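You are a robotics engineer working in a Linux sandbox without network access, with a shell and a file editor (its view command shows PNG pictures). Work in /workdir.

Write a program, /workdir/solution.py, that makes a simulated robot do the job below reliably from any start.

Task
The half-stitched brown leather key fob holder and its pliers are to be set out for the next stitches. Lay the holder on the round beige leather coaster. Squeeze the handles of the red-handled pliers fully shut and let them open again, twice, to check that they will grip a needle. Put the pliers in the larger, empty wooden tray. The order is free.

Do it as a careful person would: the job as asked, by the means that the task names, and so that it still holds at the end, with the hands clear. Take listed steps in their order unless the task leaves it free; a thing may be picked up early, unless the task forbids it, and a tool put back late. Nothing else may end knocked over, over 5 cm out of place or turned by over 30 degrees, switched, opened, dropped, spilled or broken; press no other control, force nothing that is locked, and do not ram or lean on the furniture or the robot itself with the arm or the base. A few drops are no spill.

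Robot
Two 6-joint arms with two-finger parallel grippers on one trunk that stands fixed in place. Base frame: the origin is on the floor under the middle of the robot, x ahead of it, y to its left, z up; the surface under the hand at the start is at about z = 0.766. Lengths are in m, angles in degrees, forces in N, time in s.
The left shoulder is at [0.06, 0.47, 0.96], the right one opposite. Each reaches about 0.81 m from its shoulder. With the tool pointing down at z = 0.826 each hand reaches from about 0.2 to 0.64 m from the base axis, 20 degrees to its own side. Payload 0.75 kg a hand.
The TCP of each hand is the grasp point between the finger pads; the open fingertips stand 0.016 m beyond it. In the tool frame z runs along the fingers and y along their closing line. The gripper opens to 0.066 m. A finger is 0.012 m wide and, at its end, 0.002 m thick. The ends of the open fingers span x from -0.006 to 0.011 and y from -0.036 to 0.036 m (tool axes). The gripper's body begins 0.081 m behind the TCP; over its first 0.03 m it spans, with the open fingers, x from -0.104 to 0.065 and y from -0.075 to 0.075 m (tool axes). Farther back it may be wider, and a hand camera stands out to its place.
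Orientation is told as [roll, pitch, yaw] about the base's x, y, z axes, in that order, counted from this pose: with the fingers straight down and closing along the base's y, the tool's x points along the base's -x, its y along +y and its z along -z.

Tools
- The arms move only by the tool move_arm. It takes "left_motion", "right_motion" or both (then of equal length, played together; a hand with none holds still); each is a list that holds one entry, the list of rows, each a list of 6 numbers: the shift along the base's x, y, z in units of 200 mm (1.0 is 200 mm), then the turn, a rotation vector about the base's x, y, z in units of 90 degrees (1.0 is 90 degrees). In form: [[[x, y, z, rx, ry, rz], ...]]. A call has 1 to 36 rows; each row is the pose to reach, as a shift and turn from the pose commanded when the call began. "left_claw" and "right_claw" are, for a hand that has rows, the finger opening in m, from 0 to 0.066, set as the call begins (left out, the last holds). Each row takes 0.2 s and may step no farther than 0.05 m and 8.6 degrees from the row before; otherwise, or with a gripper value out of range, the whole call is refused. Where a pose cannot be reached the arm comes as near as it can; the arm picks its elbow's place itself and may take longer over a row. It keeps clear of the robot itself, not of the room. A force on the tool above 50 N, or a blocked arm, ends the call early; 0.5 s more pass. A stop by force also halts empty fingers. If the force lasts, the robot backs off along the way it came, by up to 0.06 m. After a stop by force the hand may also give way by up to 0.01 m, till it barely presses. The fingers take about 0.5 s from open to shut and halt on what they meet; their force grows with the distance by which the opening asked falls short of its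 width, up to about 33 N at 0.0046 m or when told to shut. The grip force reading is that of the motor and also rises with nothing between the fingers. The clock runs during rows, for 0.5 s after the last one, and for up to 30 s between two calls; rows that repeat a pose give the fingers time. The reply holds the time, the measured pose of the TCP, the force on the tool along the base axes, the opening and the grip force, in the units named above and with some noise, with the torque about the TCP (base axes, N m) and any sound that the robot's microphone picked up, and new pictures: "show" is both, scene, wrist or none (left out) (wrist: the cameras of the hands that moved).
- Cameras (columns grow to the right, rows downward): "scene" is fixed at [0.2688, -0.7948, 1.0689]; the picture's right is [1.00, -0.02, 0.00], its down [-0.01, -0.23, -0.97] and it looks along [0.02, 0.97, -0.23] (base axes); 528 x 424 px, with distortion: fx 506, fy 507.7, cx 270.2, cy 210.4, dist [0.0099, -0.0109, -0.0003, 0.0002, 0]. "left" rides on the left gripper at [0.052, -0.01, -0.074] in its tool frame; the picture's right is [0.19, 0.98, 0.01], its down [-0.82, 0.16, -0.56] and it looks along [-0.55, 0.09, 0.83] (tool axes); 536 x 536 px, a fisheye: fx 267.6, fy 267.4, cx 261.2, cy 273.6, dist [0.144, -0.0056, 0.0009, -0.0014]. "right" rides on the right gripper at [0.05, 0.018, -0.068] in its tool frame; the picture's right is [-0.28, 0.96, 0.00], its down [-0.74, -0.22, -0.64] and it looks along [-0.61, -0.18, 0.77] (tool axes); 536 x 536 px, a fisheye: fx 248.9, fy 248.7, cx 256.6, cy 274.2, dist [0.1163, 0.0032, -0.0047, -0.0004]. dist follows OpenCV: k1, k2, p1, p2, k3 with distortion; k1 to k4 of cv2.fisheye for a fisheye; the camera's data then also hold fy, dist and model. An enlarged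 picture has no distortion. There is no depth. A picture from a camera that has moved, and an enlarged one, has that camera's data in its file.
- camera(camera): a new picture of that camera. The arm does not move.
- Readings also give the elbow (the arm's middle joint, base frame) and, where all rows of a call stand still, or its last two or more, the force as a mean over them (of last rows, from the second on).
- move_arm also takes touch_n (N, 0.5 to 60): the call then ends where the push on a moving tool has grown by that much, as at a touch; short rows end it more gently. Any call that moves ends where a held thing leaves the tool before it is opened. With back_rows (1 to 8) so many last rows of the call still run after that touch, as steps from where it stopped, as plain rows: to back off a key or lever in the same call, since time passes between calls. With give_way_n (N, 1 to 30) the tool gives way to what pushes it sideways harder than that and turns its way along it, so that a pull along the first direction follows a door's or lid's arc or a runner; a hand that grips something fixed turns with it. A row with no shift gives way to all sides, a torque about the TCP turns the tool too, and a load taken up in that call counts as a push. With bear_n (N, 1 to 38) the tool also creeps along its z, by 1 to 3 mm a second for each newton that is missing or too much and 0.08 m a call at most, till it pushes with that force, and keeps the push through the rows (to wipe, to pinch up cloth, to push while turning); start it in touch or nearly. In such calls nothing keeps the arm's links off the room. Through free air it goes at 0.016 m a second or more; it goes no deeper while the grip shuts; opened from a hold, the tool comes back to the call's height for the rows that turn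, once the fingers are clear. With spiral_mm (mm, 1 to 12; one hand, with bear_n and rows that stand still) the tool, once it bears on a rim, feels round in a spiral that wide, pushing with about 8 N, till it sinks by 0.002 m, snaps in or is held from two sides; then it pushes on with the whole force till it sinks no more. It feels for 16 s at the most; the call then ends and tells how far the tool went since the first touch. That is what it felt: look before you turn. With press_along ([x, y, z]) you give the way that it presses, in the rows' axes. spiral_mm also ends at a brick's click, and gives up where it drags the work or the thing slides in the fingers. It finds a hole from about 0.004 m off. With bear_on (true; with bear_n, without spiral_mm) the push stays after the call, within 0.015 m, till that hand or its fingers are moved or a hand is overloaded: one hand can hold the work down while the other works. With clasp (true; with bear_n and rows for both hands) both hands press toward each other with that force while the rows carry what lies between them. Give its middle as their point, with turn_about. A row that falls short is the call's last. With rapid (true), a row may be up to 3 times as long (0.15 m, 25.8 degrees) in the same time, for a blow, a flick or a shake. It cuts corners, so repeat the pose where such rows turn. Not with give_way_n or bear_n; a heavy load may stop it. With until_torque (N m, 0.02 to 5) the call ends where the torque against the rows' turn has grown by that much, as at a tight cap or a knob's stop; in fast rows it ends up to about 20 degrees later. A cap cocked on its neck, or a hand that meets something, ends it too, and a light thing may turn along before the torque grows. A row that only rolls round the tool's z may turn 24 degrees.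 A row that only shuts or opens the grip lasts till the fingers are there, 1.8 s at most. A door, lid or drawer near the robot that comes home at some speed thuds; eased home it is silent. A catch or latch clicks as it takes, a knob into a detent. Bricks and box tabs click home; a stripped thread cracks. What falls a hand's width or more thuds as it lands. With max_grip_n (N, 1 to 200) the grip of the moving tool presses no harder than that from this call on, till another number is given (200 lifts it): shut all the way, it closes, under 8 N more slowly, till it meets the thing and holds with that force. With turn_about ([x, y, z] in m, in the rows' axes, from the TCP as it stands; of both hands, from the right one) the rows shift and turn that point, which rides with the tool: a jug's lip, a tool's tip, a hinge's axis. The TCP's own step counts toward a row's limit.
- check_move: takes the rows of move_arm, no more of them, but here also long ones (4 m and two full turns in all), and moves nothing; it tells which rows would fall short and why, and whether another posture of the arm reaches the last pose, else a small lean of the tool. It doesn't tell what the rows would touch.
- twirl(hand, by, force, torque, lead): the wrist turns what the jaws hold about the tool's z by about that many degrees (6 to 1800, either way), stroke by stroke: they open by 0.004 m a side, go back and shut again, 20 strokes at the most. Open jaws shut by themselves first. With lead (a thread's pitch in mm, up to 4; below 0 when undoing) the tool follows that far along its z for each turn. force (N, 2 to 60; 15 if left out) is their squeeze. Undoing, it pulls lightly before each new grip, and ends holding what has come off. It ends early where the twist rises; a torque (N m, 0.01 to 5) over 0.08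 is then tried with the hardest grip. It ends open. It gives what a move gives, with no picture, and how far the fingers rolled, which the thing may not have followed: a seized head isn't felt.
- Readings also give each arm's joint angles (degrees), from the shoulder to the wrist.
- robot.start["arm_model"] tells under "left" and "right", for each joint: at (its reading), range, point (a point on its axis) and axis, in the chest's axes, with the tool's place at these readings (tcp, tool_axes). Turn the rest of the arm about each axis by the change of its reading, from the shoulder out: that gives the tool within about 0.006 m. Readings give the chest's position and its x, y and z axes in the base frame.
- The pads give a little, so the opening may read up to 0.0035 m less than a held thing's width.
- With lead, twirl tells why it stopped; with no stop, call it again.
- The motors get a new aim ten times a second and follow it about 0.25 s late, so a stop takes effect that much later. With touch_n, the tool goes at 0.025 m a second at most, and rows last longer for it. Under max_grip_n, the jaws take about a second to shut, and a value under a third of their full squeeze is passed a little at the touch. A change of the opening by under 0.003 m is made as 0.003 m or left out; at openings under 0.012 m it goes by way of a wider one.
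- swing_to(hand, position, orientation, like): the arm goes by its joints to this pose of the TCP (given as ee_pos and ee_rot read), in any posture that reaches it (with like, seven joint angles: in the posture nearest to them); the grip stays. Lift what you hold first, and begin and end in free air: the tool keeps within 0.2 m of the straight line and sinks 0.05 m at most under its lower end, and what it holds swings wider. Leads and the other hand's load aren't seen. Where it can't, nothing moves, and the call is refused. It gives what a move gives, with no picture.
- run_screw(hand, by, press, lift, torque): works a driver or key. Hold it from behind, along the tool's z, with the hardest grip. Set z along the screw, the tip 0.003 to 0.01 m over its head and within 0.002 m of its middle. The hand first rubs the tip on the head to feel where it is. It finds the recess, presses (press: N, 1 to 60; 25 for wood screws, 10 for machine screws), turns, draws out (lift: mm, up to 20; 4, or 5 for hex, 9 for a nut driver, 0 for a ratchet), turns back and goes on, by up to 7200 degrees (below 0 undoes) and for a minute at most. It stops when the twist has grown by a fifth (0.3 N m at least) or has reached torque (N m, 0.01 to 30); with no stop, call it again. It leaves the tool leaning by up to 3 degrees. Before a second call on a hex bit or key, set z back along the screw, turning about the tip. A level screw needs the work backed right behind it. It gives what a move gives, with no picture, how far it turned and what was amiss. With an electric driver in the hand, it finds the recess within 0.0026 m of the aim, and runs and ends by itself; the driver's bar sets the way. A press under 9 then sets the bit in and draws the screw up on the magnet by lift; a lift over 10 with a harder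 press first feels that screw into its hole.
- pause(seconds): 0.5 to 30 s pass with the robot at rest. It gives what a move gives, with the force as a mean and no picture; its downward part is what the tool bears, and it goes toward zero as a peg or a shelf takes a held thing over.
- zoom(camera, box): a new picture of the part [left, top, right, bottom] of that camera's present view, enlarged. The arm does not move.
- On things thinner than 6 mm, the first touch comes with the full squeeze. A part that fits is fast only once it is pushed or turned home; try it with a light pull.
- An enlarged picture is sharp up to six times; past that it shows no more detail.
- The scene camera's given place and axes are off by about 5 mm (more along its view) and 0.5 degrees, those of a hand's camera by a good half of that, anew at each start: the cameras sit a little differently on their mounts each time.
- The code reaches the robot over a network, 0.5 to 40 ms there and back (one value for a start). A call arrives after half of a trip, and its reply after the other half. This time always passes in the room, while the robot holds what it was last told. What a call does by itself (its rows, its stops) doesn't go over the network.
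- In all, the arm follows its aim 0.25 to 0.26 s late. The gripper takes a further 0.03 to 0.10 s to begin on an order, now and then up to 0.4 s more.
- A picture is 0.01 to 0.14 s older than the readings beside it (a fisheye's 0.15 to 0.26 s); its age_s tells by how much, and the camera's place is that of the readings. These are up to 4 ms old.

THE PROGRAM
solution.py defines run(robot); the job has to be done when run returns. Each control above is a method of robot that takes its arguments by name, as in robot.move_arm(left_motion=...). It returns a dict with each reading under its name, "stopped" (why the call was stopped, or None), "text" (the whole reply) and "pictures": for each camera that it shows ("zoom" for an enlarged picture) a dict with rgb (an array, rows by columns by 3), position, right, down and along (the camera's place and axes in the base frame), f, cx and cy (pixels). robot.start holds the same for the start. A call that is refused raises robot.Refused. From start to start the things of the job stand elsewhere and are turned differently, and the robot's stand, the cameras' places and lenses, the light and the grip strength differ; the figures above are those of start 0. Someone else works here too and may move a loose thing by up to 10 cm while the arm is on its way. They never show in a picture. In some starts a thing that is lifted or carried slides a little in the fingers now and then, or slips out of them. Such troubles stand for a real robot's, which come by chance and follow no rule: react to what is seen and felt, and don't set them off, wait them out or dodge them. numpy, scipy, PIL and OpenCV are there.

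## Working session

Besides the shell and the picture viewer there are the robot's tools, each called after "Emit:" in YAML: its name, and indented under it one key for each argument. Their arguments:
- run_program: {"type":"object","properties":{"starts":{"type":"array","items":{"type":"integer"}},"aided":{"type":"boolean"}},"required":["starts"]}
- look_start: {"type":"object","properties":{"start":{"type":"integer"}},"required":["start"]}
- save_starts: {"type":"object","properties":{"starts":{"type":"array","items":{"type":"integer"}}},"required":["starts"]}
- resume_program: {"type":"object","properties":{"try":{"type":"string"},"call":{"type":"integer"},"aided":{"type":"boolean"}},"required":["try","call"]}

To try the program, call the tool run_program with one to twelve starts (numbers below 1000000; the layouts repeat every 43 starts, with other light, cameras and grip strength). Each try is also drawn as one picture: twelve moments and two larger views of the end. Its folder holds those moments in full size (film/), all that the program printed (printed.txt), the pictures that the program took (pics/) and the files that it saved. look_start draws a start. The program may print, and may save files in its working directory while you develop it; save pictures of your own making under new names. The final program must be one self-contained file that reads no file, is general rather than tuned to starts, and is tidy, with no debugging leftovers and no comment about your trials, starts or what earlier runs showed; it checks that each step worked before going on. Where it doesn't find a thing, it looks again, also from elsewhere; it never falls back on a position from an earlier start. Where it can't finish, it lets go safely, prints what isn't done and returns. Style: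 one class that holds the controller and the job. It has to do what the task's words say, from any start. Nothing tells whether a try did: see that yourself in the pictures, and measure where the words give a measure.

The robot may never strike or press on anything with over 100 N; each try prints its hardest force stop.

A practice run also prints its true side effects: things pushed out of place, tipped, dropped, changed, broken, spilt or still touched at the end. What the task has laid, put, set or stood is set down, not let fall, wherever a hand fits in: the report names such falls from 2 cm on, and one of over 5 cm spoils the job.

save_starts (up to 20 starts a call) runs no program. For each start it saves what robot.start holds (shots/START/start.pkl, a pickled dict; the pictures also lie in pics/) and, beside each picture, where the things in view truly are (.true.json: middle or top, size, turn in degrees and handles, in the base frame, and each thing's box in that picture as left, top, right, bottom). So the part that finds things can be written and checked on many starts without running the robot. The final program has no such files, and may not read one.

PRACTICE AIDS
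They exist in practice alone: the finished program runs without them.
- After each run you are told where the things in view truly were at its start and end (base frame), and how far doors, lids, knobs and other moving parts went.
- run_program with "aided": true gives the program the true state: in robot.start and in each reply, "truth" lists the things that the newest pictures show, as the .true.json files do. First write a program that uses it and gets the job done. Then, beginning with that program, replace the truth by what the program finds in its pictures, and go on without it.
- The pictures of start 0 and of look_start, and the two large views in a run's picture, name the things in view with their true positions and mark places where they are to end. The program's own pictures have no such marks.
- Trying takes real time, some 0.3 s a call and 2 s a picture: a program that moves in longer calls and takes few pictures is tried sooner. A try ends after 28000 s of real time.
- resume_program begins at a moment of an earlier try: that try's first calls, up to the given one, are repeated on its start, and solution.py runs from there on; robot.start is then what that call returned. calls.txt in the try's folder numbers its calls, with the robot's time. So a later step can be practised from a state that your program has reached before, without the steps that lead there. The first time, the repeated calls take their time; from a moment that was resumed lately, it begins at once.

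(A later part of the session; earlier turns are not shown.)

View /workdir/view/a.png

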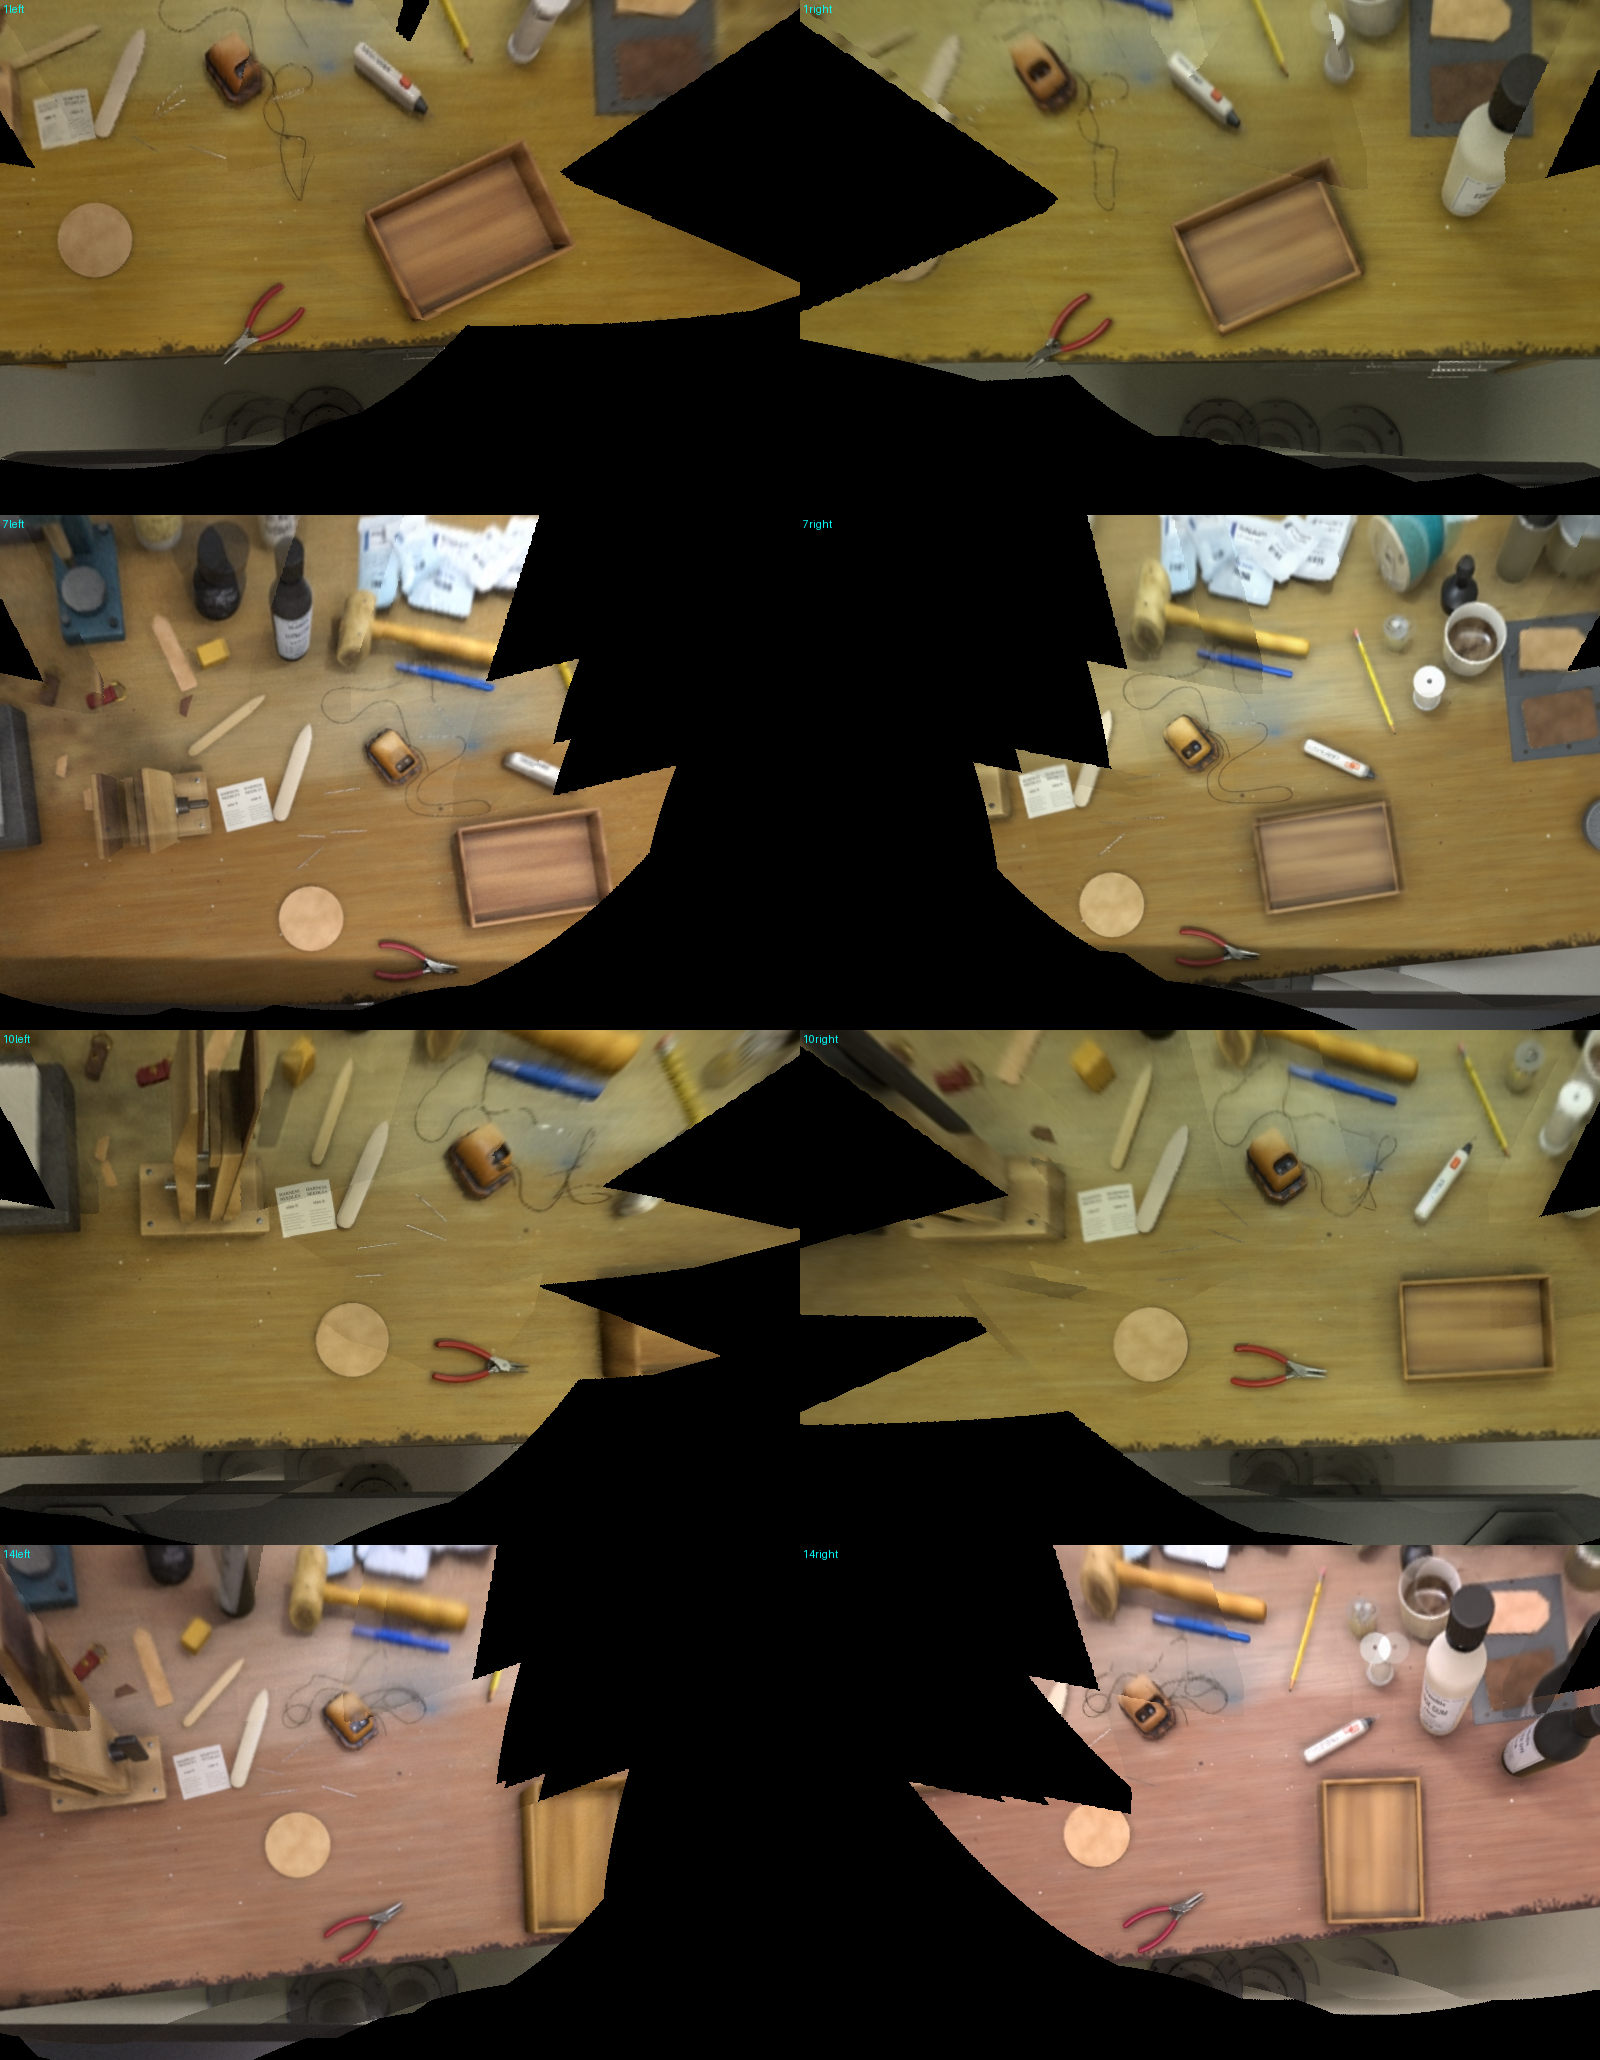

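```bash
cd /workdir && ls . src tools runs && cat src/a_head.py
```

```text
.:
pics
runs
shots
solution.py
src
start0
tools
view

runs:
002_start3
003_start1
003_start10
003_start14
003_start7

src:
a_head.py
b_shapes.py
c_sense.py

tools:
ba.py
ba2.py
base_exp.py
core.py
fing.py
fric.py
fric2.py
fric3.py
geo.py
off1.py
reach.py
shape.py
shape2.py
shape3.py
sheet.py
truth.py
"""Sets out a leather key fob holder and its pliers for the next stitches.

Each hand first photographs the bench from several places. Features matched between these pictures
give the errors of its joint readings and the height of the bench. The things are then found by their
outlines, and looked at again right before they are taken, before they are set down, and afterwards.

Lengths are in m and angles in radians. A hand's pose is (tip, axes): the point midway between the
ends of its fingers, and the tool's axes as columns.
"""
from types import SimpleNamespace

import cv2
import numpy as np
from scipy.ndimage import map_coordinates
from scipy.optimize import minimize
from scipy.spatial.transform import Rotation

DEG = np.pi / 180
UP = np.array([0.0, 0.0, 1.0])
DOWNWARD = np.diag([-1.0, 1.0, -1.0])
SIDE = {"left": 1, "right": -1}

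OPEN = 0.066
TIP = np.array([0.004, 0.0, 0.016])  # the fingers' ends in the tool frame
TIP_HALF_WIDTH = 0.005
SOFTNESS = np.array([0.3, 0.36, 0.2, 0.0, 0.8, 0.0]) * DEG  # how far each joint gives per N m
UPPER_ARM_KINK = 11.3 * DEG  # the upper arm leans by this much when the shoulder reads zero

# Likely errors of the readings from shoulder to tool (5) and of the camera's turn on its mount (3).
ERROR_SPREAD = np.array([0.2, 0.2, 3.0, 3.0, 3.0, 0.15, 0.15, 0.15]) * DEG


# ---------------------------------------------------------------------------------------- geometry

def length(v):
    return np.linalg.norm(v, axis=-1)


def unit(v):
    return v / (length(v)[..., None] + 1e-12)


def dot(a, b):
    return np.sum(a * b, axis=-1)


def apply(matrix, v):
    return np.einsum("...ij,...j->...i", matrix, v)


def wrap(angle):
    return (angle + np.pi) % (2 * np.pi) - np.pi


def heading(yaw):
    return np.stack([np.cos(yaw), np.sin(yaw)], axis=-1)


def turned(xy, yaw):
    """Plane vectors turned by yaw."""
    xy = np.asarray(xy, float)
    return xy[..., :1] * heading(yaw) + xy[..., 1:] * heading(yaw + np.pi / 2)


def at_height(xy, z):
    xy = np.asarray(xy, float)
    return np.stack(np.broadcast_arrays(xy[..., 0], xy[..., 1], z), axis=-1)


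def rotation(vector):
    vector = np.asarray(vector, float)
    return Rotation.from_rotvec(vector.reshape(-1, 3)).as_matrix().reshape(vector.shape + (3,))


def rotation_vector(matrix):
    return Rotation.from_matrix(matrix).as_rotvec()


def tool_axes(yaw, pitch=0.0, roll=0.0):
    """Fingers down and closing across yaw; pitch swings their ends toward yaw, roll tips the closing line."""
    angles = np.stack(np.broadcast_arrays(yaw, roll, -pitch), axis=-1)
    return Rotation.from_euler("ZXY", angles.reshape(-1, 3)).as_matrix().reshape(angles.shape + (3,)) @ DOWNWARD


def lean_and_yaw(axes):
    """Splits tool axes into a level rotation vector and the yaw of the upright tool."""
    normal = np.cross(-UP, axes[:, 2])
    lean = unit(normal) * np.arctan2(length(normal), -axes[2, 2])
    upright = rotation(-lean) @ axes
    return lean, np.arctan2(-upright[1, 0], -upright[0, 0])


def grid(centre, half, step):
    """Plane points around centre; the first index runs along x, the second along y."""
    x, y = (c + np.arange(-h, h, step) for c, h in zip(centre, np.broadcast_to(half, 2)))
    return np.stack(np.meshgrid(x, y, indexing="ij"), axis=-1)


# ---------------------------------------------------------------------------------------- pictures

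def fisheye_radius(picture, angle):
    return angle * np.polyval(np.r_[picture["dist"][::-1], 1.0], angle ** 2)


def to_pixels(picture, rays):
    across = length(rays[..., :2]) + 1e-12
    radius = fisheye_radius(picture, np.minimum(np.arctan2(across, rays[..., 2]), 1.35))
    scaled = rays[..., :2] * (radius / across)[..., None]
    return (scaled * [picture["f"], picture["fy"]] + [picture["cx"], picture["cy"]]).astype(np.float32)


def to_rays(picture, pixels):
    scaled = (pixels - [picture["cx"], picture["cy"]]) / [picture["f"], picture["fy"]]
    angles = np.linspace(0, 1.35, 1000)
    angle = np.interp(length(scaled), fisheye_radius(picture, angles), angles)
    return at_height(unit(scaled) * np.sin(angle)[..., None], np.cos(angle))


def sample(image, pixels):
    return cv2.remap(image, pixels[..., 0], pixels[..., 1], cv2.INTER_LINEAR)


def clear_pixels(picture, mount, mount_axes, opening):
    """Marks what a hand's picture shows of the room: inside the lens circle, and not the gripper."""
    rows, columns = np.indices(picture["rgb"].shape[:2])
    rays = to_rays(picture, np.stack([columns, rows], axis=-1))
    in_tool = rays @ mount_axes.T
    clear = (rays[..., 2] > np.cos(59 * DEG)) & (in_tool[..., 2] > 0.2)
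    for side in (1, -1):
        normals = np.array([[0, -side, 0], [0, side, 0.4], [1, 0, 0.29], [-1, 0, 0.21], [0, 0, 1]])
        limits = np.array([0, 0.003, TIP_HALF_WIDTH, TIP_HALF_WIDTH, 0]) + 0.0025
        rate = in_tool @ normals.T + 1e-12
        crossing = (limits - normals @ (mount - TIP - [0, side * opening / 2, 0])) / rate
        enters, leaves = np.where(rate < 0, crossing, 0).max(-1), np.where(rate > 0, crossing, 0.2).min(-1)
        clear &= np.maximum(enters, 0) > leaves
    return clear.astype(np.float32)


def mount_from_fingers(pictures, mount, mount_axes):
    """Corrects the camera's place in the tool frame by where its pictures show the open fingers' ends."""
    brightest = np.sort([p["rgb"].max(axis=2) for p in pictures], axis=0)[-2].astype(np.float32)
    plane = grid(TIP[:2], (0.016, 0.046), 0.0001)
    x, y = plane[:, 0, 0], plane[0, :, 1]
    fitted = mount.copy()
    for _ in range(3):
        image = sample(brightest, to_pixels(pictures[0], (at_height(plane, TIP[2]) - fitted) @ mount_axes))
        dark = image < (np.percentile(image, 2) + np.median(image)) / 2
        corners = []
        for side in (1, -1):
            inner = np.where(dark & (side * y > 0.02), side * y, 1.0).min(axis=1)
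            edge = inner < inner.min() + 0.001
            corners.append((x[edge].max(), side * np.median(inner[edge])))
        corners = np.array(corners)
        scale = OPEN / (corners[0, 1] - corners[1, 1])
        fitted = TIP + [TIP_HALF_WIDTH, 0, 0] - scale * (at_height(corners.mean(axis=0), TIP[2]) - fitted)
    return fitted if length(fitted - mount) < 0.015 else mount


def features(picture, clear):
    grey = cv2.cvtColor(picture["rgb"], cv2.COLOR_RGB2GRAY)
    mask = cv2.erode(clear.astype(np.uint8), np.ones((9, 9), np.uint8))
    points, marks = cv2.SIFT_create(2500, contrastThreshold=0.008).detectAndCompute(grey, mask)
    if marks is None:
        return np.zeros((0, 3)), np.zeros((0, 128), np.float32)
    return to_rays(picture, np.array([p.pt for p in points])), np.sqrt(marks / (marks.sum(1, keepdims=True) + 1))


def matched_rays(first, second):
    """Rays to the same spots in two views, as rows of two camera-frame directions."""
    if min(len(first.marks), len(second.marks)) < 20:
        return np.zeros((0, 6))
    pairs = [(a.queryIdx, a.trainIdx) for a, b in cv2.BFMatcher().knnMatch(first.marks, second.marks, k=2)
             if a.distance < 0.75 * b.distance]
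    if len(pairs) < 15:
        return np.zeros((0, 6))
    a, b = (view.rays[list(index)] for view, index in zip((first, second), zip(*pairs)))
    _, good = cv2.findEssentialMat(a[:, :2] / a[:, 2:], b[:, :2] / b[:, 2:], np.eye(3), cv2.RANSAC, 0.999, 0.005)
    if good is None or good.sum() < 12:
        return np.zeros((0, 6))
    return np.c_[a, b][good.ravel() > 0]


def robust_step(residuals, x, tolerance, spread):
    """One Gauss-Newton step that ignores residuals far beyond their tolerance and pulls x toward zero."""
    r = residuals(x)
    weight = 1 / (1 + (r / tolerance) ** 2) / max(1.0, tolerance)
    slope = np.array([(residuals(x + 1e-6 * e) - r) * weight / 1e-6 for e in np.eye(len(x))])
    return x - np.linalg.solve(slope @ slope.T + np.diag(spread ** -2), slope @ (r * weight) + x / spread ** 2)
```

```bash
cd /workdir && cat src/b_shapes.py src/c_sense.py
```

```text
# ------------------------------------------------------------------------------------------ shapes

def edge_points(polygon, spacing, bright_inside=True):
    """Points along a counterclockwise polygon, as rows of x, y and the direction to the brighter side."""
    closed = np.r_[polygon, polygon[:1]]
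    run = np.r_[0, np.cumsum(length(np.diff(closed, axis=0)))]
    marks = np.arange(spacing / 2, run[-1], spacing)
    before, after = (np.stack([np.interp(marks + d, run, c) for c in closed.T], axis=1) for d in (-2e-4, 2e-4))
    along = np.arctan2(*(after - before).T[::-1])
    return np.c_[(before + after) / 2, along + (np.pi / 2 if bright_inside else -np.pi / 2)]


def rounded_box(half_x, half_y, radius, x=0.0):
    corners = np.array([[1, 1], [-1, 1], [-1, -1], [1, -1]]) * [half_x - radius, half_y - radius] + [x, 0]
    return np.concatenate([c + radius * heading((k + np.linspace(0, 1, 12)) * np.pi / 2)
                           for k, c in enumerate(corners)])


def handle_edges(closing=0.0):
    """The outlines of both red handles about the pivot, the jaws pointing along x."""
    x = np.linspace(-0.084, -0.023, 12)
    y = np.polyval(np.polyfit([-0.084, -0.0753, -0.0635, -0.0496, -0.0345, -0.0195],
                              [0.0201, 0.0215, 0.0219, 0.0203, 0.0162, 0.0101], 3), x)
    spine, slope = np.c_[x, y], np.arctan(np.gradient(y, x))
    cap = np.linspace(-np.pi / 2, np.pi / 2, 8)
    polygon = np.r_[spine + HANDLE_RADIUS * heading(slope - np.pi / 2),
                    spine[-1] + HANDLE_RADIUS * heading(slope[-1] + cap),
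                    (spine + HANDLE_RADIUS * heading(slope + np.pi / 2))[::-1],
                    spine[0] - HANDLE_RADIUS * heading(slope[0] + cap)]
    edges = edge_points(turned(polygon, closing / 2), 0.004)
    return np.r_[edges, edges * [1, -1, -1]]


def layer(z, edges, hidden_beyond=np.inf):
    """Edges at height z; one is hidden if the sight line comes over its bright side flatter than this."""
    return SimpleNamespace(z=z, edges=edges, hidden_beyond=hidden_beyond)


LIGHTNESS = np.float32([0.0, 1.0, 0.0])  # weights of the logarithms of red, green and blue
REDNESS = np.float32([1.0, -1.6, 0.6])
HANDLE_RADIUS = 0.0042
HANDLE_TRAVEL = 11 * DEG

SHAPES = {
    "pliers": SimpleNamespace(
        layers=[layer(HANDLE_RADIUS, handle_edges())], colour=REDNESS, contrast=0.3,
        yaws=np.arange(0, 360, 6) * DEG, sizes=(0.96, 1.04, 1.12), middle=(-0.03, 0.0), sure=0.6),
    "holder": SimpleNamespace(
        layers=[layer(0.0225, edge_points(rounded_box(0.0077, 0.0133, 0.005, -0.015), 0.002, False)),
                layer(0.008, edge_points(rounded_box(0.032, 0.021, 0.009, 0.0028), 0.004), 0.25)],
        colour=LIGHTNESS, contrast=0.3,
        yaws=np.arange(0, 360, 10) * DEG, sizes=(0.97, 1.09), middle=(0.0, 0.0), sure=0.6),
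    "coaster": SimpleNamespace(
        layers=[layer(0.0035, edge_points(rounded_box(0.0467, 0.0467, 0.0467), 0.004))],
        colour=LIGHTNESS, contrast=0.06,
        yaws=[0.0], sizes=np.arange(0.9, 1.2, 0.04), middle=(0.0, 0.0), sure=0.6),
    "tray": SimpleNamespace(
        layers=[layer(0.025, np.r_[edge_points(rounded_box(0.094, 0.064, 0.001), 0.008, False),
                                   edge_points(rounded_box(0.1, 0.07, 0.002), 0.016)])],
        colour=LIGHTNESS, contrast=0.06,
        yaws=np.arange(0, 180, 3) * DEG, sizes=np.arange(0.87, 1.2, 0.04), middle=(0.0, 0.0), sure=0.4),
}


class Job:
    """The controller of both arms, and the job that they do."""

    def __init__(self, robot):
        self.robot = robot
        self.state = dict(robot.start)
        self.things = {}
        self.arms = {hand: self.describe_arm(hand) for hand in SIDE}

    def describe_arm(self, hand):
        model, picture = self.state["arm_model"][hand], self.state["pictures"][hand]
        points = np.array(model["point"])
        tcp, axes = self.reading(hand)
        camera_axes = rotation(rotation_vector(np.array([picture[k] for k in ("right", "down", "along")]).T))
        return SimpleNamespace(
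            shoulder=points[1] + self.state["chest position"],
            upper=length(points[3] - points[1]), fore=length(points[5] - points[3]),
            hand=length(model["tcp"] - points[5]), max_lean=model["range"][1][1] * DEG + UPPER_ARM_KINK,
            mount=axes.T @ (picture["position"] - tcp), mount_axes=axes.T @ camera_axes,
            errors=np.zeros(8), bench=None, views=[], matches=np.zeros((0, 8)))

    # ---------------------------------------------------------------------------------- kinematics

    def reading(self, hand):
        """The TCP and the tool's axes as the motors tell them."""
        axes = Rotation.from_euler("xyz", self.state[hand + "_ee_rot"], degrees=True).as_matrix() @ DOWNWARD
        return np.array(self.state[hand + "_ee_pos"]), axes

    def posture(self, hand, tcp, axes):
        """The elbow-up posture for TCP poses: the angle, axis and pivot of each joint."""
        arm = self.arms[hand]
        wrist = tcp - arm.hand * axes[..., 2]
        span = wrist - arm.shoulder
        stretch, radius, outward = length(span), length(span[..., :2]), unit(span * [1, 1, 0])
        cosine = (stretch ** 2 + arm.upper ** 2 - arm.fore ** 2) / (2 * stretch * arm.upper)
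        lean = np.arctan2(radius, span[..., 2]) - np.arccos(np.clip(cosine, -1, 1))
        upper = np.sin(lean)[..., None] * outward + np.cos(lean)[..., None] * UP
        elbow = arm.shoulder + arm.upper * upper
        fore, across = unit(wrist - elbow), np.cross(UP, outward)
        fold, bend = (np.arccos(np.clip(dot(fore, link), -1, 1)) for link in (upper, axes[..., 2]))
        waist = np.arctan2(span[..., 1], span[..., 0])
        joint_axes = np.broadcast_arrays(UP, across, across, fore, unit(np.cross(fore, axes[..., 2])), axes[..., 2])
        pivots = np.broadcast_arrays(arm.shoulder, arm.shoulder, elbow, wrist, wrist, wrist)
        spin = np.stack(joint_axes, axis=-1)
        shift = np.stack([np.cross(a, tcp - p) for a, p in zip(joint_axes, pivots)], axis=-1)
        return SimpleNamespace(angles=np.stack([waist, lean, fold, 0 * bend, bend, 0 * bend], axis=-1),
                               waist=waist, lean=lean, bend=bend, stretch=stretch, radius=radius,
                               spin=spin, shift=shift)

    def corrected(self, hand, tcp, axes, sign=1):
        """Turns read TCP poses into true ones or, with sign -1, true ones into read ones."""
        posture = self.posture(hand, tcp, axes)
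        errors = sign * np.r_[0, self.arms[hand].errors[:5]]
        return tcp + posture.shift @ errors, rotation(posture.spin @ errors) @ axes

    def pose(self, hand):
        tcp, axes = self.corrected(hand, *self.reading(hand))
        return tcp + axes @ TIP, axes

    def to_reading(self, hand, tip, axes):
        return self.corrected(hand, tip - axes @ TIP, axes, -1)

    # --------------------------------------------------------------------------------- calibration

    def add_view(self, hand, picture):
        """Files a hand's picture with its pose, and matches it with the most alike of the earlier ones."""
        arm = self.arms[hand]
        tcp, axes = self.reading(hand)
        posture = self.posture(hand, tcp, axes)
        clear = clear_pixels(picture, arm.mount, arm.mount_axes, self.state[hand + "_opening"])
        view = SimpleNamespace(hand=hand, picture=picture, tcp=tcp, axes=axes, spin=posture.spin,
                               shift=posture.shift, clear=clear, tones=np.log(picture["rgb"] + np.float32(10)))
        view.rays, view.marks = features(picture, clear)
        unlike = {k: length(old.tcp - tcp) + 0.1 * length(rotation_vector(old.axes.T @ axes))
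                  for k, old in enumerate(arm.views) if length(old.tcp - tcp) > 0.025}
        for k in sorted(unlike, key=unlike.get)[:4]:
            rays = matched_rays(arm.views[k], view)
            arm.matches = np.r_[arm.matches, np.c_[np.tile([k, len(arm.views)], (len(rays), 1)), rays]]
        arm.views.append(view)
        return view

    def cameras(self, hand, views, errors):
        """The true places and axes of the camera in these views, if the readings have these errors."""
        arm, joints = self.arms[hand], np.r_[0, errors[:5]]
        axes = rotation([v.spin @ joints for v in views]) @ np.array([v.axes for v in views])
        places = np.array([v.tcp + v.shift @ joints for v in views]) + axes @ arm.mount
        return places, axes @ arm.mount_axes @ rotation(errors[5:8])

    def calibrate(self, hand):
        """Fits the errors of the readings and the height of the bench to all matched features."""
        arm = self.arms[hand]
        first, second = arm.matches[:, :2].astype(int).T

        def sight_lines(x):
            places, axes = self.cameras(hand, arm.views, x)
            return (places[first], apply(axes[first], arm.matches[:, 2:5]),
                    places[second], apply(axes[second], arm.matches[:, 5:8]))

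        def misses(x):
            """By how many pixels the two sight lines of each match miss each other."""
            p, a, q, b = sight_lines(x)
            across_a, across_b = np.cross(q - p, a), np.cross(q - p, b)
            return 260 * dot(across_a, b) / np.hypot(length(across_a), length(across_b))

        def misses_on_bench(x):
            """The same, and by how many pixels they fail to meet on the bench."""
            p, a, q, b = sight_lines(x)
            spot = p + a * ((x[8] - p[:, 2]) / np.minimum(a[:, 2], -0.01))[:, None]
            return np.r_[misses(x), 180 * dot(np.cross(unit(spot - q), b), unit(np.cross(q - p, b)))]

        tolerances = [1.0, 0.5, 0.5]
        if arm.bench is None:
            for tolerance in np.geomspace(20, 0.5, 10):
                arm.errors = robust_step(misses, arm.errors, tolerance, ERROR_SPREAD)
            p, a, q, b = sight_lines(arm.errors)
            normal = np.cross(a, b)
            depth = dot(np.cross(q - p, b), normal) / (dot(normal, normal) + 1e-12)
            heights = (p[:, 2] + depth * a[:, 2])[(length(normal) > 0.15) & (a[:, 2] < -0.6) & (depth < 0.6)]
            if len(heights) < 40:
                raise RuntimeError(f"the {hand} camera does not show the bench")
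            arm.bench = max(heights, key=lambda z: np.sum(np.abs(heights - z) < 0.003))
            tolerances = np.geomspace(2, 0.5, 10)
        x = np.r_[arm.errors, arm.bench]
        for tolerance in tolerances:
            x = robust_step(misses_on_bench, x, tolerance, np.r_[ERROR_SPREAD, 10.0])
        arm.errors, arm.bench = x[:8], x[8]

    # ------------------------------------------------------------------------------------- finding

    def slopes(self, views, colour, plane, height, blur):
        """The step in colour across each point of a level plane, as a vector, and where it is seen."""
        total, weights = np.zeros(plane.shape, np.float32), np.zeros(plane.shape[:2], np.float32)
        for view in views:
            arm = self.arms[view.hand]
            (place,), (axes,) = self.cameras(view.hand, [view], arm.errors)
            rays = at_height(plane, arm.bench + height) - place
            pixels = to_pixels(view.picture, rays @ axes)
            image = cv2.GaussianBlur(sample(view.tones @ colour, pixels), (0, 0), blur)
            seen = cv2.GaussianBlur(sample(view.clear, pixels), (0, 0), blur) > 0.9
            weight = seen * np.clip(-unit(rays)[..., 2], 0, 1) ** 16
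            total += weight[..., None] * np.stack(np.gradient(image), axis=-1) * 2.5 * blur
            weights += weight
        return total / np.maximum(weights, 1e-30)[..., None], weights > 1e-15

    def candidates(self, shape, views, centre, half):
        """The best few rough places of a shape within half of centre, as x, y, yaw and size."""
        step, border = 0.002, 80
        plane = grid(centre, np.asarray(half) + border * step, step)
        directions = heading(np.arange(16) * np.pi / 8).astype(np.float32)
        votes = []
        for part in shape.layers:
            slope, _ = self.slopes(views, shape.colour, plane, part.z, 1.1)
            slope /= np.hypot(length(slope), shape.contrast)[..., None]
            votes.append([(slope @ d) ** 3 for d in directions])
        inner = plane[border:-border:2, border:-border:2]
        rows, columns = 2 * np.array(inner.shape[:2])
        best, settings = np.full(inner.shape[:2], -np.inf), np.zeros(inner.shape)
        for yaw in shape.yaws:
            for size in shape.sizes:
                score = np.zeros(inner.shape[:2], np.float32)
                for part, vote in zip(shape.layers, votes):
                    cells = np.rint(turned(part.edges[:, :2], yaw) * size / step).astype(int) + border
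                    bins = np.rint((part.edges[:, 2] + yaw) * 8 / np.pi).astype(int) % 16
                    for (i, j), k in zip(cells, bins):
                        score += vote[k][i:i + rows:2, j:j + columns:2]
                settings[score > best] = yaw, size
                best = np.maximum(best, score)
        found = []
        for _ in range(3):
            cell = np.unravel_index(best.argmax(), best.shape)
            found.append(np.r_[inner[cell], settings[cell]])
            best[length(inner - inner[cell]) < 0.02] = -np.inf
        return found

    def fit(self, shape, views, guess):
        """Lays a shape exactly on the edges near a rough place; its score tells how well they agree."""
        step = 0.0006
        extent = max(length(part.edges[:, :2]).max() for part in shape.layers)
        plane = grid(guess[:2], 1.25 * extent + 0.015, step)
        scale = 0.002 * np.array([1, 1, 1 / extent, 1 / extent])
        places = [self.cameras(v.hand, [v], self.arms[v.hand].errors)[0][0] for v in views]
        sights = np.array(places) - at_height(guess[:2], self.arms[views[0].hand].bench)
        slant = min(sights[:, :2] / sights[:, 2:], key=length)
        shown = [part.edges[heading(part.edges[:, 2] + guess[2]) @ slant < part.hidden_beyond]
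                 for part in shape.layers]

        def probe(x, fields):
            """For each edge point: the step in colour across it, along it, and whether it is seen."""
            rows = []
            for edges, (slope, seen) in zip(shown, fields):
                cells = ((x[:2] + x[3] * turned(edges[:, :2], x[2]) - plane[0, 0]) / step).T
                values = np.stack([map_coordinates(slope[..., k], cells, order=1) for k in (0, 1)], axis=-1)
                rows.append(np.c_[turned(values, -edges[:, 2] - x[2]), map_coordinates(seen, cells, order=0)])
            return np.concatenate(rows).T

        x = np.array(guess, float)
        for blur in (3.0, 1.3):
            fields = [self.slopes(views, shape.colour, plane, part.z * x[3], blur) for part in shape.layers]
            result = minimize(lambda u: -np.tanh(probe(x + u * scale, fields)[0] / (4 * shape.contrast)).mean(),
                              np.zeros(4), method="Nelder-Mead",
                              options={"initial_simplex": np.eye(5, 4) - 0.2, "xatol": 0.02, "fatol": 1e-4})
            x = x + result.x * scale
            if blur == 3.0:
                across, along, seen = probe(x, fields)
        agreement = (across / np.sqrt(across ** 2 + along ** 2 + shape.contrast ** 2)) ** 3
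        plausible = shape.sizes[0] - 0.1 < x[3] < shape.sizes[-1] + 0.1
        return SimpleNamespace(xy=x[:2], yaw=x[2], size=x[3], seen=seen.mean(),
                               score=plausible * agreement.sum() / max(seen.sum(), 0.7 * len(seen)))

    def find(self, name, views, centre, half):
        """The best fit of a thing within half of centre."""
        shape = SHAPES[name]
        fits = [self.fit(shape, views, guess) for guess in self.candidates(shape, views, centre, half)]
        return sorted(fits, key=lambda thing: -thing.score)
```

```bash
cd /workdir && cat solution.py; cat tools/off1.py; cat tools/sheet.py; cat tools/truth.py
```

```text
import numpy as np, pickle, cv2
from scipy.spatial.transform import Rotation as Rot
np.set_printoptions(suppress=True,precision=4,linewidth=200)
R0=np.diag([-1.,1,-1])
def toolR(rpy): return Rot.from_euler('xyz',rpy,degrees=True).as_matrix()@R0
def ori(yaw,pitch=0,roll=0): return (Rot.from_euler('z',yaw,degrees=True)*Rot.from_euler('x',roll,degrees=True)*Rot.from_euler('y',-pitch,degrees=True)).as_matrix()@R0
def proj(p,P):
    q=np.array([p['right'],p['down'],p['along']])@(np.array(P)-p['position'])
    if p.get('model')=='fisheye':
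        r=np.hypot(q[0],q[1]); th=np.arctan2(r,q[2]); k=p['dist']; d=th*(1+k[0]*th**2+k[1]*th**4+k[2]*th**6+k[3]*th**8); u=q[:2]*d/r
    else: u=q[:2]/q[2]
    return u*p['f']+[p['cx'],p['cy']]
class X:
    def __init__(s,robot):
        s.r=robot; s.st=robot.start; s.log=[('start',None,robot.start)]; s.T={}
        s.note(robot.start)
        s.cmd={h:(s.pos(h),s.R(h)) for h in('left','right')}
    def note(s,r):
        t=r.get('truth')
        if t:
            if isinstance(t,dict): t=t.get('things') or sum([v['things'] if isinstance(v,dict) else v for v in t.values()],[])
            for q in t: s.T[q['name']]=q
    def call(s,n,tag='',**k):
        r=getattr(s.r,n)(**k); s.log.append((n+':'+tag,k,r)); s.note(r)
        if 'left_ee_pos' in r or 'right_ee_pos' in r: s.st={**s.st,**r}
        return r
    def pos(s,h): return np.array(s.st[h+'_ee_pos'])
    def R(s,h): return toolR(s.st[h+'_ee_rot'])
    def go(s,h,p,R=None,step=0.04,hold=0,tag='',**k):
        p0,Rc=s.cmd[h]; R=Rc if R is None else R; p=np.array(p,float)
        d=p-p0; w=Rot.from_matrix(R@Rc.T).as_rotvec(degrees=True)
        n=int(max(1,np.ceil(np.linalg.norm(d)/step),np.ceil(np.linalg.norm(w)/8)))
        rows=[list(np.r_[d/0.2,w/90]*min(1,(i+1)/n)) for i in range(n+hold)]
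        r=s.call('move_arm',tag,**{h+'_motion':[rows]},**k); s.cmd[h]=(p,R)
        print(tag,'t',r['time'],'cmd',p,'err',(s.pos(h)-p)*1000,Rot.from_matrix(s.R(h)@R.T).as_rotvec(degrees=True).round(2),'F',r[h+'_contact_force'],'op',r[h+'_opening'],r[h+'_grip_force'],r['stopped'])
        return r
    def zoom(s,c,P,w,tag=''):
        p=s.call('camera',tag,camera=c)['pictures'][c] if c!='scene' else s.r.start['pictures']['scene']
        u=proj(p,P); H,W=p['rgb'].shape[:2]; u=np.clip(u,w,[W-w,H-w])
        return s.call('zoom',tag,camera=c,box=[int(u[0]-w),int(u[1]-w),int(u[0]+w),int(u[1]+w)])
    def save(s): pickle.dump(s.log,open('log.pkl','wb'))
class Arm:
    def __init__(s,st,h):
        m=st['arm_model'][h]; I=[0,1,3,4,5,6]; s.I=I
        C=np.array(st['chest position']); 
        s.at=np.radians(np.array(m['at'])[I]); s.rng=np.radians(np.array(m['range'])[I]); s.pt=np.array(m['point'])[I]+C
        s.ax=np.array(m['axis'])[I]; s.ax/=np.linalg.norm(s.ax,axis=1)[:,None]; s.tcp=np.array(m['tcp'])+C; s.Rt=Rot.from_matrix(np.array(m['tool_axes']).T).as_matrix()
    def fk(s,q):
        R=np.eye(3); t=np.zeros(3); A=[];P=[]
        Rs=Rot.from_rotvec(s.ax*(q-s.at)[:,None]).as_matrix()
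        for a,p,Q in zip(s.ax,s.pt,Rs):
            A.append(R@a); P.append(R@p+t); t=R@(p-Q@p)+t; R=R@Q
        p=R@s.tcp+t; A=np.array(A); P=np.array(P); s.P=P; s.A=A
        return p,R@s.Rt,np.r_[np.cross(A,p-P).T,A.T]
    def ik(s,p,R,q):
        for _ in range(40):
            a,B,J=s.fk(q); e=np.r_[p-a,0.2*Rot.from_matrix(R@B.T).as_rotvec()]; J[3:]*=0.2
            if np.linalg.norm(e)<2e-4: break
            d=np.linalg.solve(J.T@J+1e-5*np.eye(6),J.T@e); q=np.clip(q+d*min(1,0.3/np.abs(d).max()),s.rng[:,0]+0.03,s.rng[:,1]-0.03)
        return q,np.linalg.norm(e)
def run(robot):
    x=X(robot); rng=np.random.default_rng(1)
    try:
        H=np.array(x.T['leather key fob holder']['centre']); P=np.array(x.T['needle-nose pliers']['centre']); z=x.T['leather key fob holder']['foot_top_z'][0]
        x.zoom('scene',H,44,'holder'); x.zoom('scene',P,55,'pliers')
        zt=max(z+0.22,1.0)
        for h,sg in (('left',1),('right',-1)): x.go(h,[0.3,0.4*sg,zt],ori(0))
        x.call('camera','clear',camera='scene')
        for h,sg in (('left',1),('right',-1)):
            arm=Arm(robot.start,h)
            L=[(0.35,0.3,0.22,0,0),(0.5,0.3,0.22,0,0),(0.5,0.15,0.22,0,0),(0.35,0.15,0.22,0,0),(0.35,0.0,0.22,0,0),(0.45,0.0,0.22,-40,25),(0.45,0.0,0.14,-40,25),(0.55,0.05,0.14,-35,35),(0.55,0.05,0.08,-35,35),
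               (0.45,0.1,0.14,-20,10),(0.37,0.05,0.14,0,0),(0.37,0.05,0.07,0,0),(0.37,0.05,0.16,45,0),(0.37,0.05,0.12,90,0),(0.37,0.05,0.14,-45,0),(0.37,0.05,0.12,-90,0),(0.37,0.05,0.16,-135,0),(0.37,0.1,0.2,-60,0),(0.4,0.2,0.22,-30,30)]
            for X_,Y,Z,yaw,pt in L:
                p=np.array([X_,sg*Y,z+Z]); R=ori(sg*yaw,pt)
                q,e=arm.ik(p,R,np.radians(np.array(x.st[h+'_joint angles'])[arm.I]))
                if e>0.001: print('skip',p,e); continue
                x.go(h,p,R,hold=2,show='wrist',tag=h)
            x.go(h,[0.3,0.4*sg,zt],ori(0))
    finally: x.save()
import sys,time,pickle; sys.path.insert(0,'/workdir/tools')
from core import *
from sheet import sheet
np.set_printoptions(suppress=True,linewidth=220,precision=2)
NAMES={'pliers':'pliers handle','holder':'leather key fob holder','coaster':'leather coaster blank','tray':'finished work tray'}
def truth_of(T,name):
    t=T[NAMES[name]]
    if name=='pliers': n=T['needle-nose pliers']; return np.array(t['pivot'][:2]),np.radians(n['yaw']-5.5),n['size'][0]/0.1186
    return np.array(t['centre'][:2]),np.radians(t['yaw']+180),t['size'][0]/{'holder':0.08,'coaster':0.0934,'tray':0.2}[name]
def mosaic(J,views,c,half,step,z):
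    plane=grid(c,half,step); tot=0;W=0
    for v in views:
        arm=J.arms[v.hand]; (p,),(a,)=J.cameras(v.hand,[v],arm.errors); r=at_height(plane,arm.bench+z)-p; px=to_pixels(v.picture,r@a)
        w=(sample(v.clear,px)>0.9)*np.clip(-unit(r)[...,2],0,1)**16; tot=tot+w[...,None]*sample(v.picture['rgb'],px); W=W+w
    return np.ascontiguousarray((tot/np.maximum(W,1e-20)[...,None]).astype(np.uint8)[::-1,::-1])
if __name__=='__main__':
  ims=[]
  for s in sys.argv[1:]:
    L=pickle.load(open(f'runs/003_start{s}/log.pkl','rb')); T={t['name']:t for t in L[0][2]['truth']}
    J=Job(SimpleNamespace(start=L[0][2]))
    for h in SIDE:
        t0=time.time()
        V=[r for n,k,r in L if h in r.get('pictures',{}) and h+'_ee_pos' in r][:6]; arm=J.arms[h]
        m=mount_from_fingers([v['pictures'][h] for v in V],arm.mount,arm.mount_axes); dm=m-arm.mount; arm.mount=m
        for v in V: J.state.update(v); J.add_view(h,v['pictures'][h])
        J.calibrate(h)
        print(s,h,'dm',dm*1000,'n',len(arm.matches),arm.errors/DEG,'dz',round((arm.bench-T[NAMES['holder']]['foot_top_z'][0])*1000,1),round(time.time()-t0,1))
        ims.append((mosaic(J,arm.views,(0.48,0),(0.36,0.56),0.0014,0.0),f'{s}{h}'))
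        for name in SHAPES:
            t0=time.time(); F=J.find(name,arm.views,(0.48,0),(0.33,0.52)); xy,yaw,sz=truth_of(T,name); f=F[0]
            print('   ',name,np.array([g.score for g in F]),round(f.seen,2),(f.xy-xy)*1000,round(wrap(f.yaw-yaw)/DEG,1),round(f.size/sz,3),round(time.time()-t0,1))
  sheet(ims,'view/a.png',2,(800,515))
import sys
from PIL import Image, ImageDraw
def sheet(files,out,cols=3,cell=(536,536)):
    rows=(len(files)+cols-1)//cols
    W=Image.new('RGB',(cell[0]*cols,cell[1]*rows))
    for i,f in enumerate(files):
        if isinstance(f,str): im=Image.open(f).convert('RGB'); lab='/'.join(f.split('/')[-3:])
        else: im=Image.fromarray(f[0]); lab=f[1]
        k=min(cell[0]/im.width,cell[1]/im.height)
        if abs(k-1)>0.02: im=im.resize((int(im.width*k),int(im.height*k)),Image.LANCZOS)
        ImageDraw.Draw(im).text((3,3),lab,fill='cyan')
        W.paste(im,(cell[0]*(i%cols),cell[1]*(i//cols)))
    W.save(out)
if __name__=='__main__':
    c=int(sys.argv[3]); sheet(sys.argv[4:],sys.argv[1],int(sys.argv[2]),(c,c))
import json,glob,sys
def things(s):
    out={}
    for c in ('scene','left','right'):
        try: j=json.load(open(f'/workdir/shots/{s}/pics/000_{c}.true.json'))
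        except Exception: continue
        for t in j['things']:
            k=t['name']
            if k=='waxed thread': k+=str(t['centre'])
            out.setdefault(k,dict(t,seen=[]))['seen'].append(c)
    return out
if __name__=='__main__':
    import pickle
    for s in sorted(int(p.split('/')[-1]) for p in glob.glob('/workdir/shots/*')):
        T=things(s); d=pickle.load(open(f'/workdir/shots/{s}/start.pkl','rb'))
        print('==',s,d['left_ee_pos'],d['right_ee_pos'],d['pictures']['scene']['position'],d['pictures']['scene']['along'], d['chest position'])
        for k in ('leather key fob holder','leather coaster blank','needle-nose pliers','pliers handle','finished work tray'):
            t=T.get(k)
            if t: print('  ',k,{a:b for a,b in t.items() if a not in('name','box','moves','tilt')})
            else: print('  ',k,'MISSING')
        print('   others',[k for k in T if k not in ('leather key fob holder','leather coaster blank','needle-nose pliers','pliers handle','finished work tray') and not k.startswith('waxed')] if s<2 else '')
```

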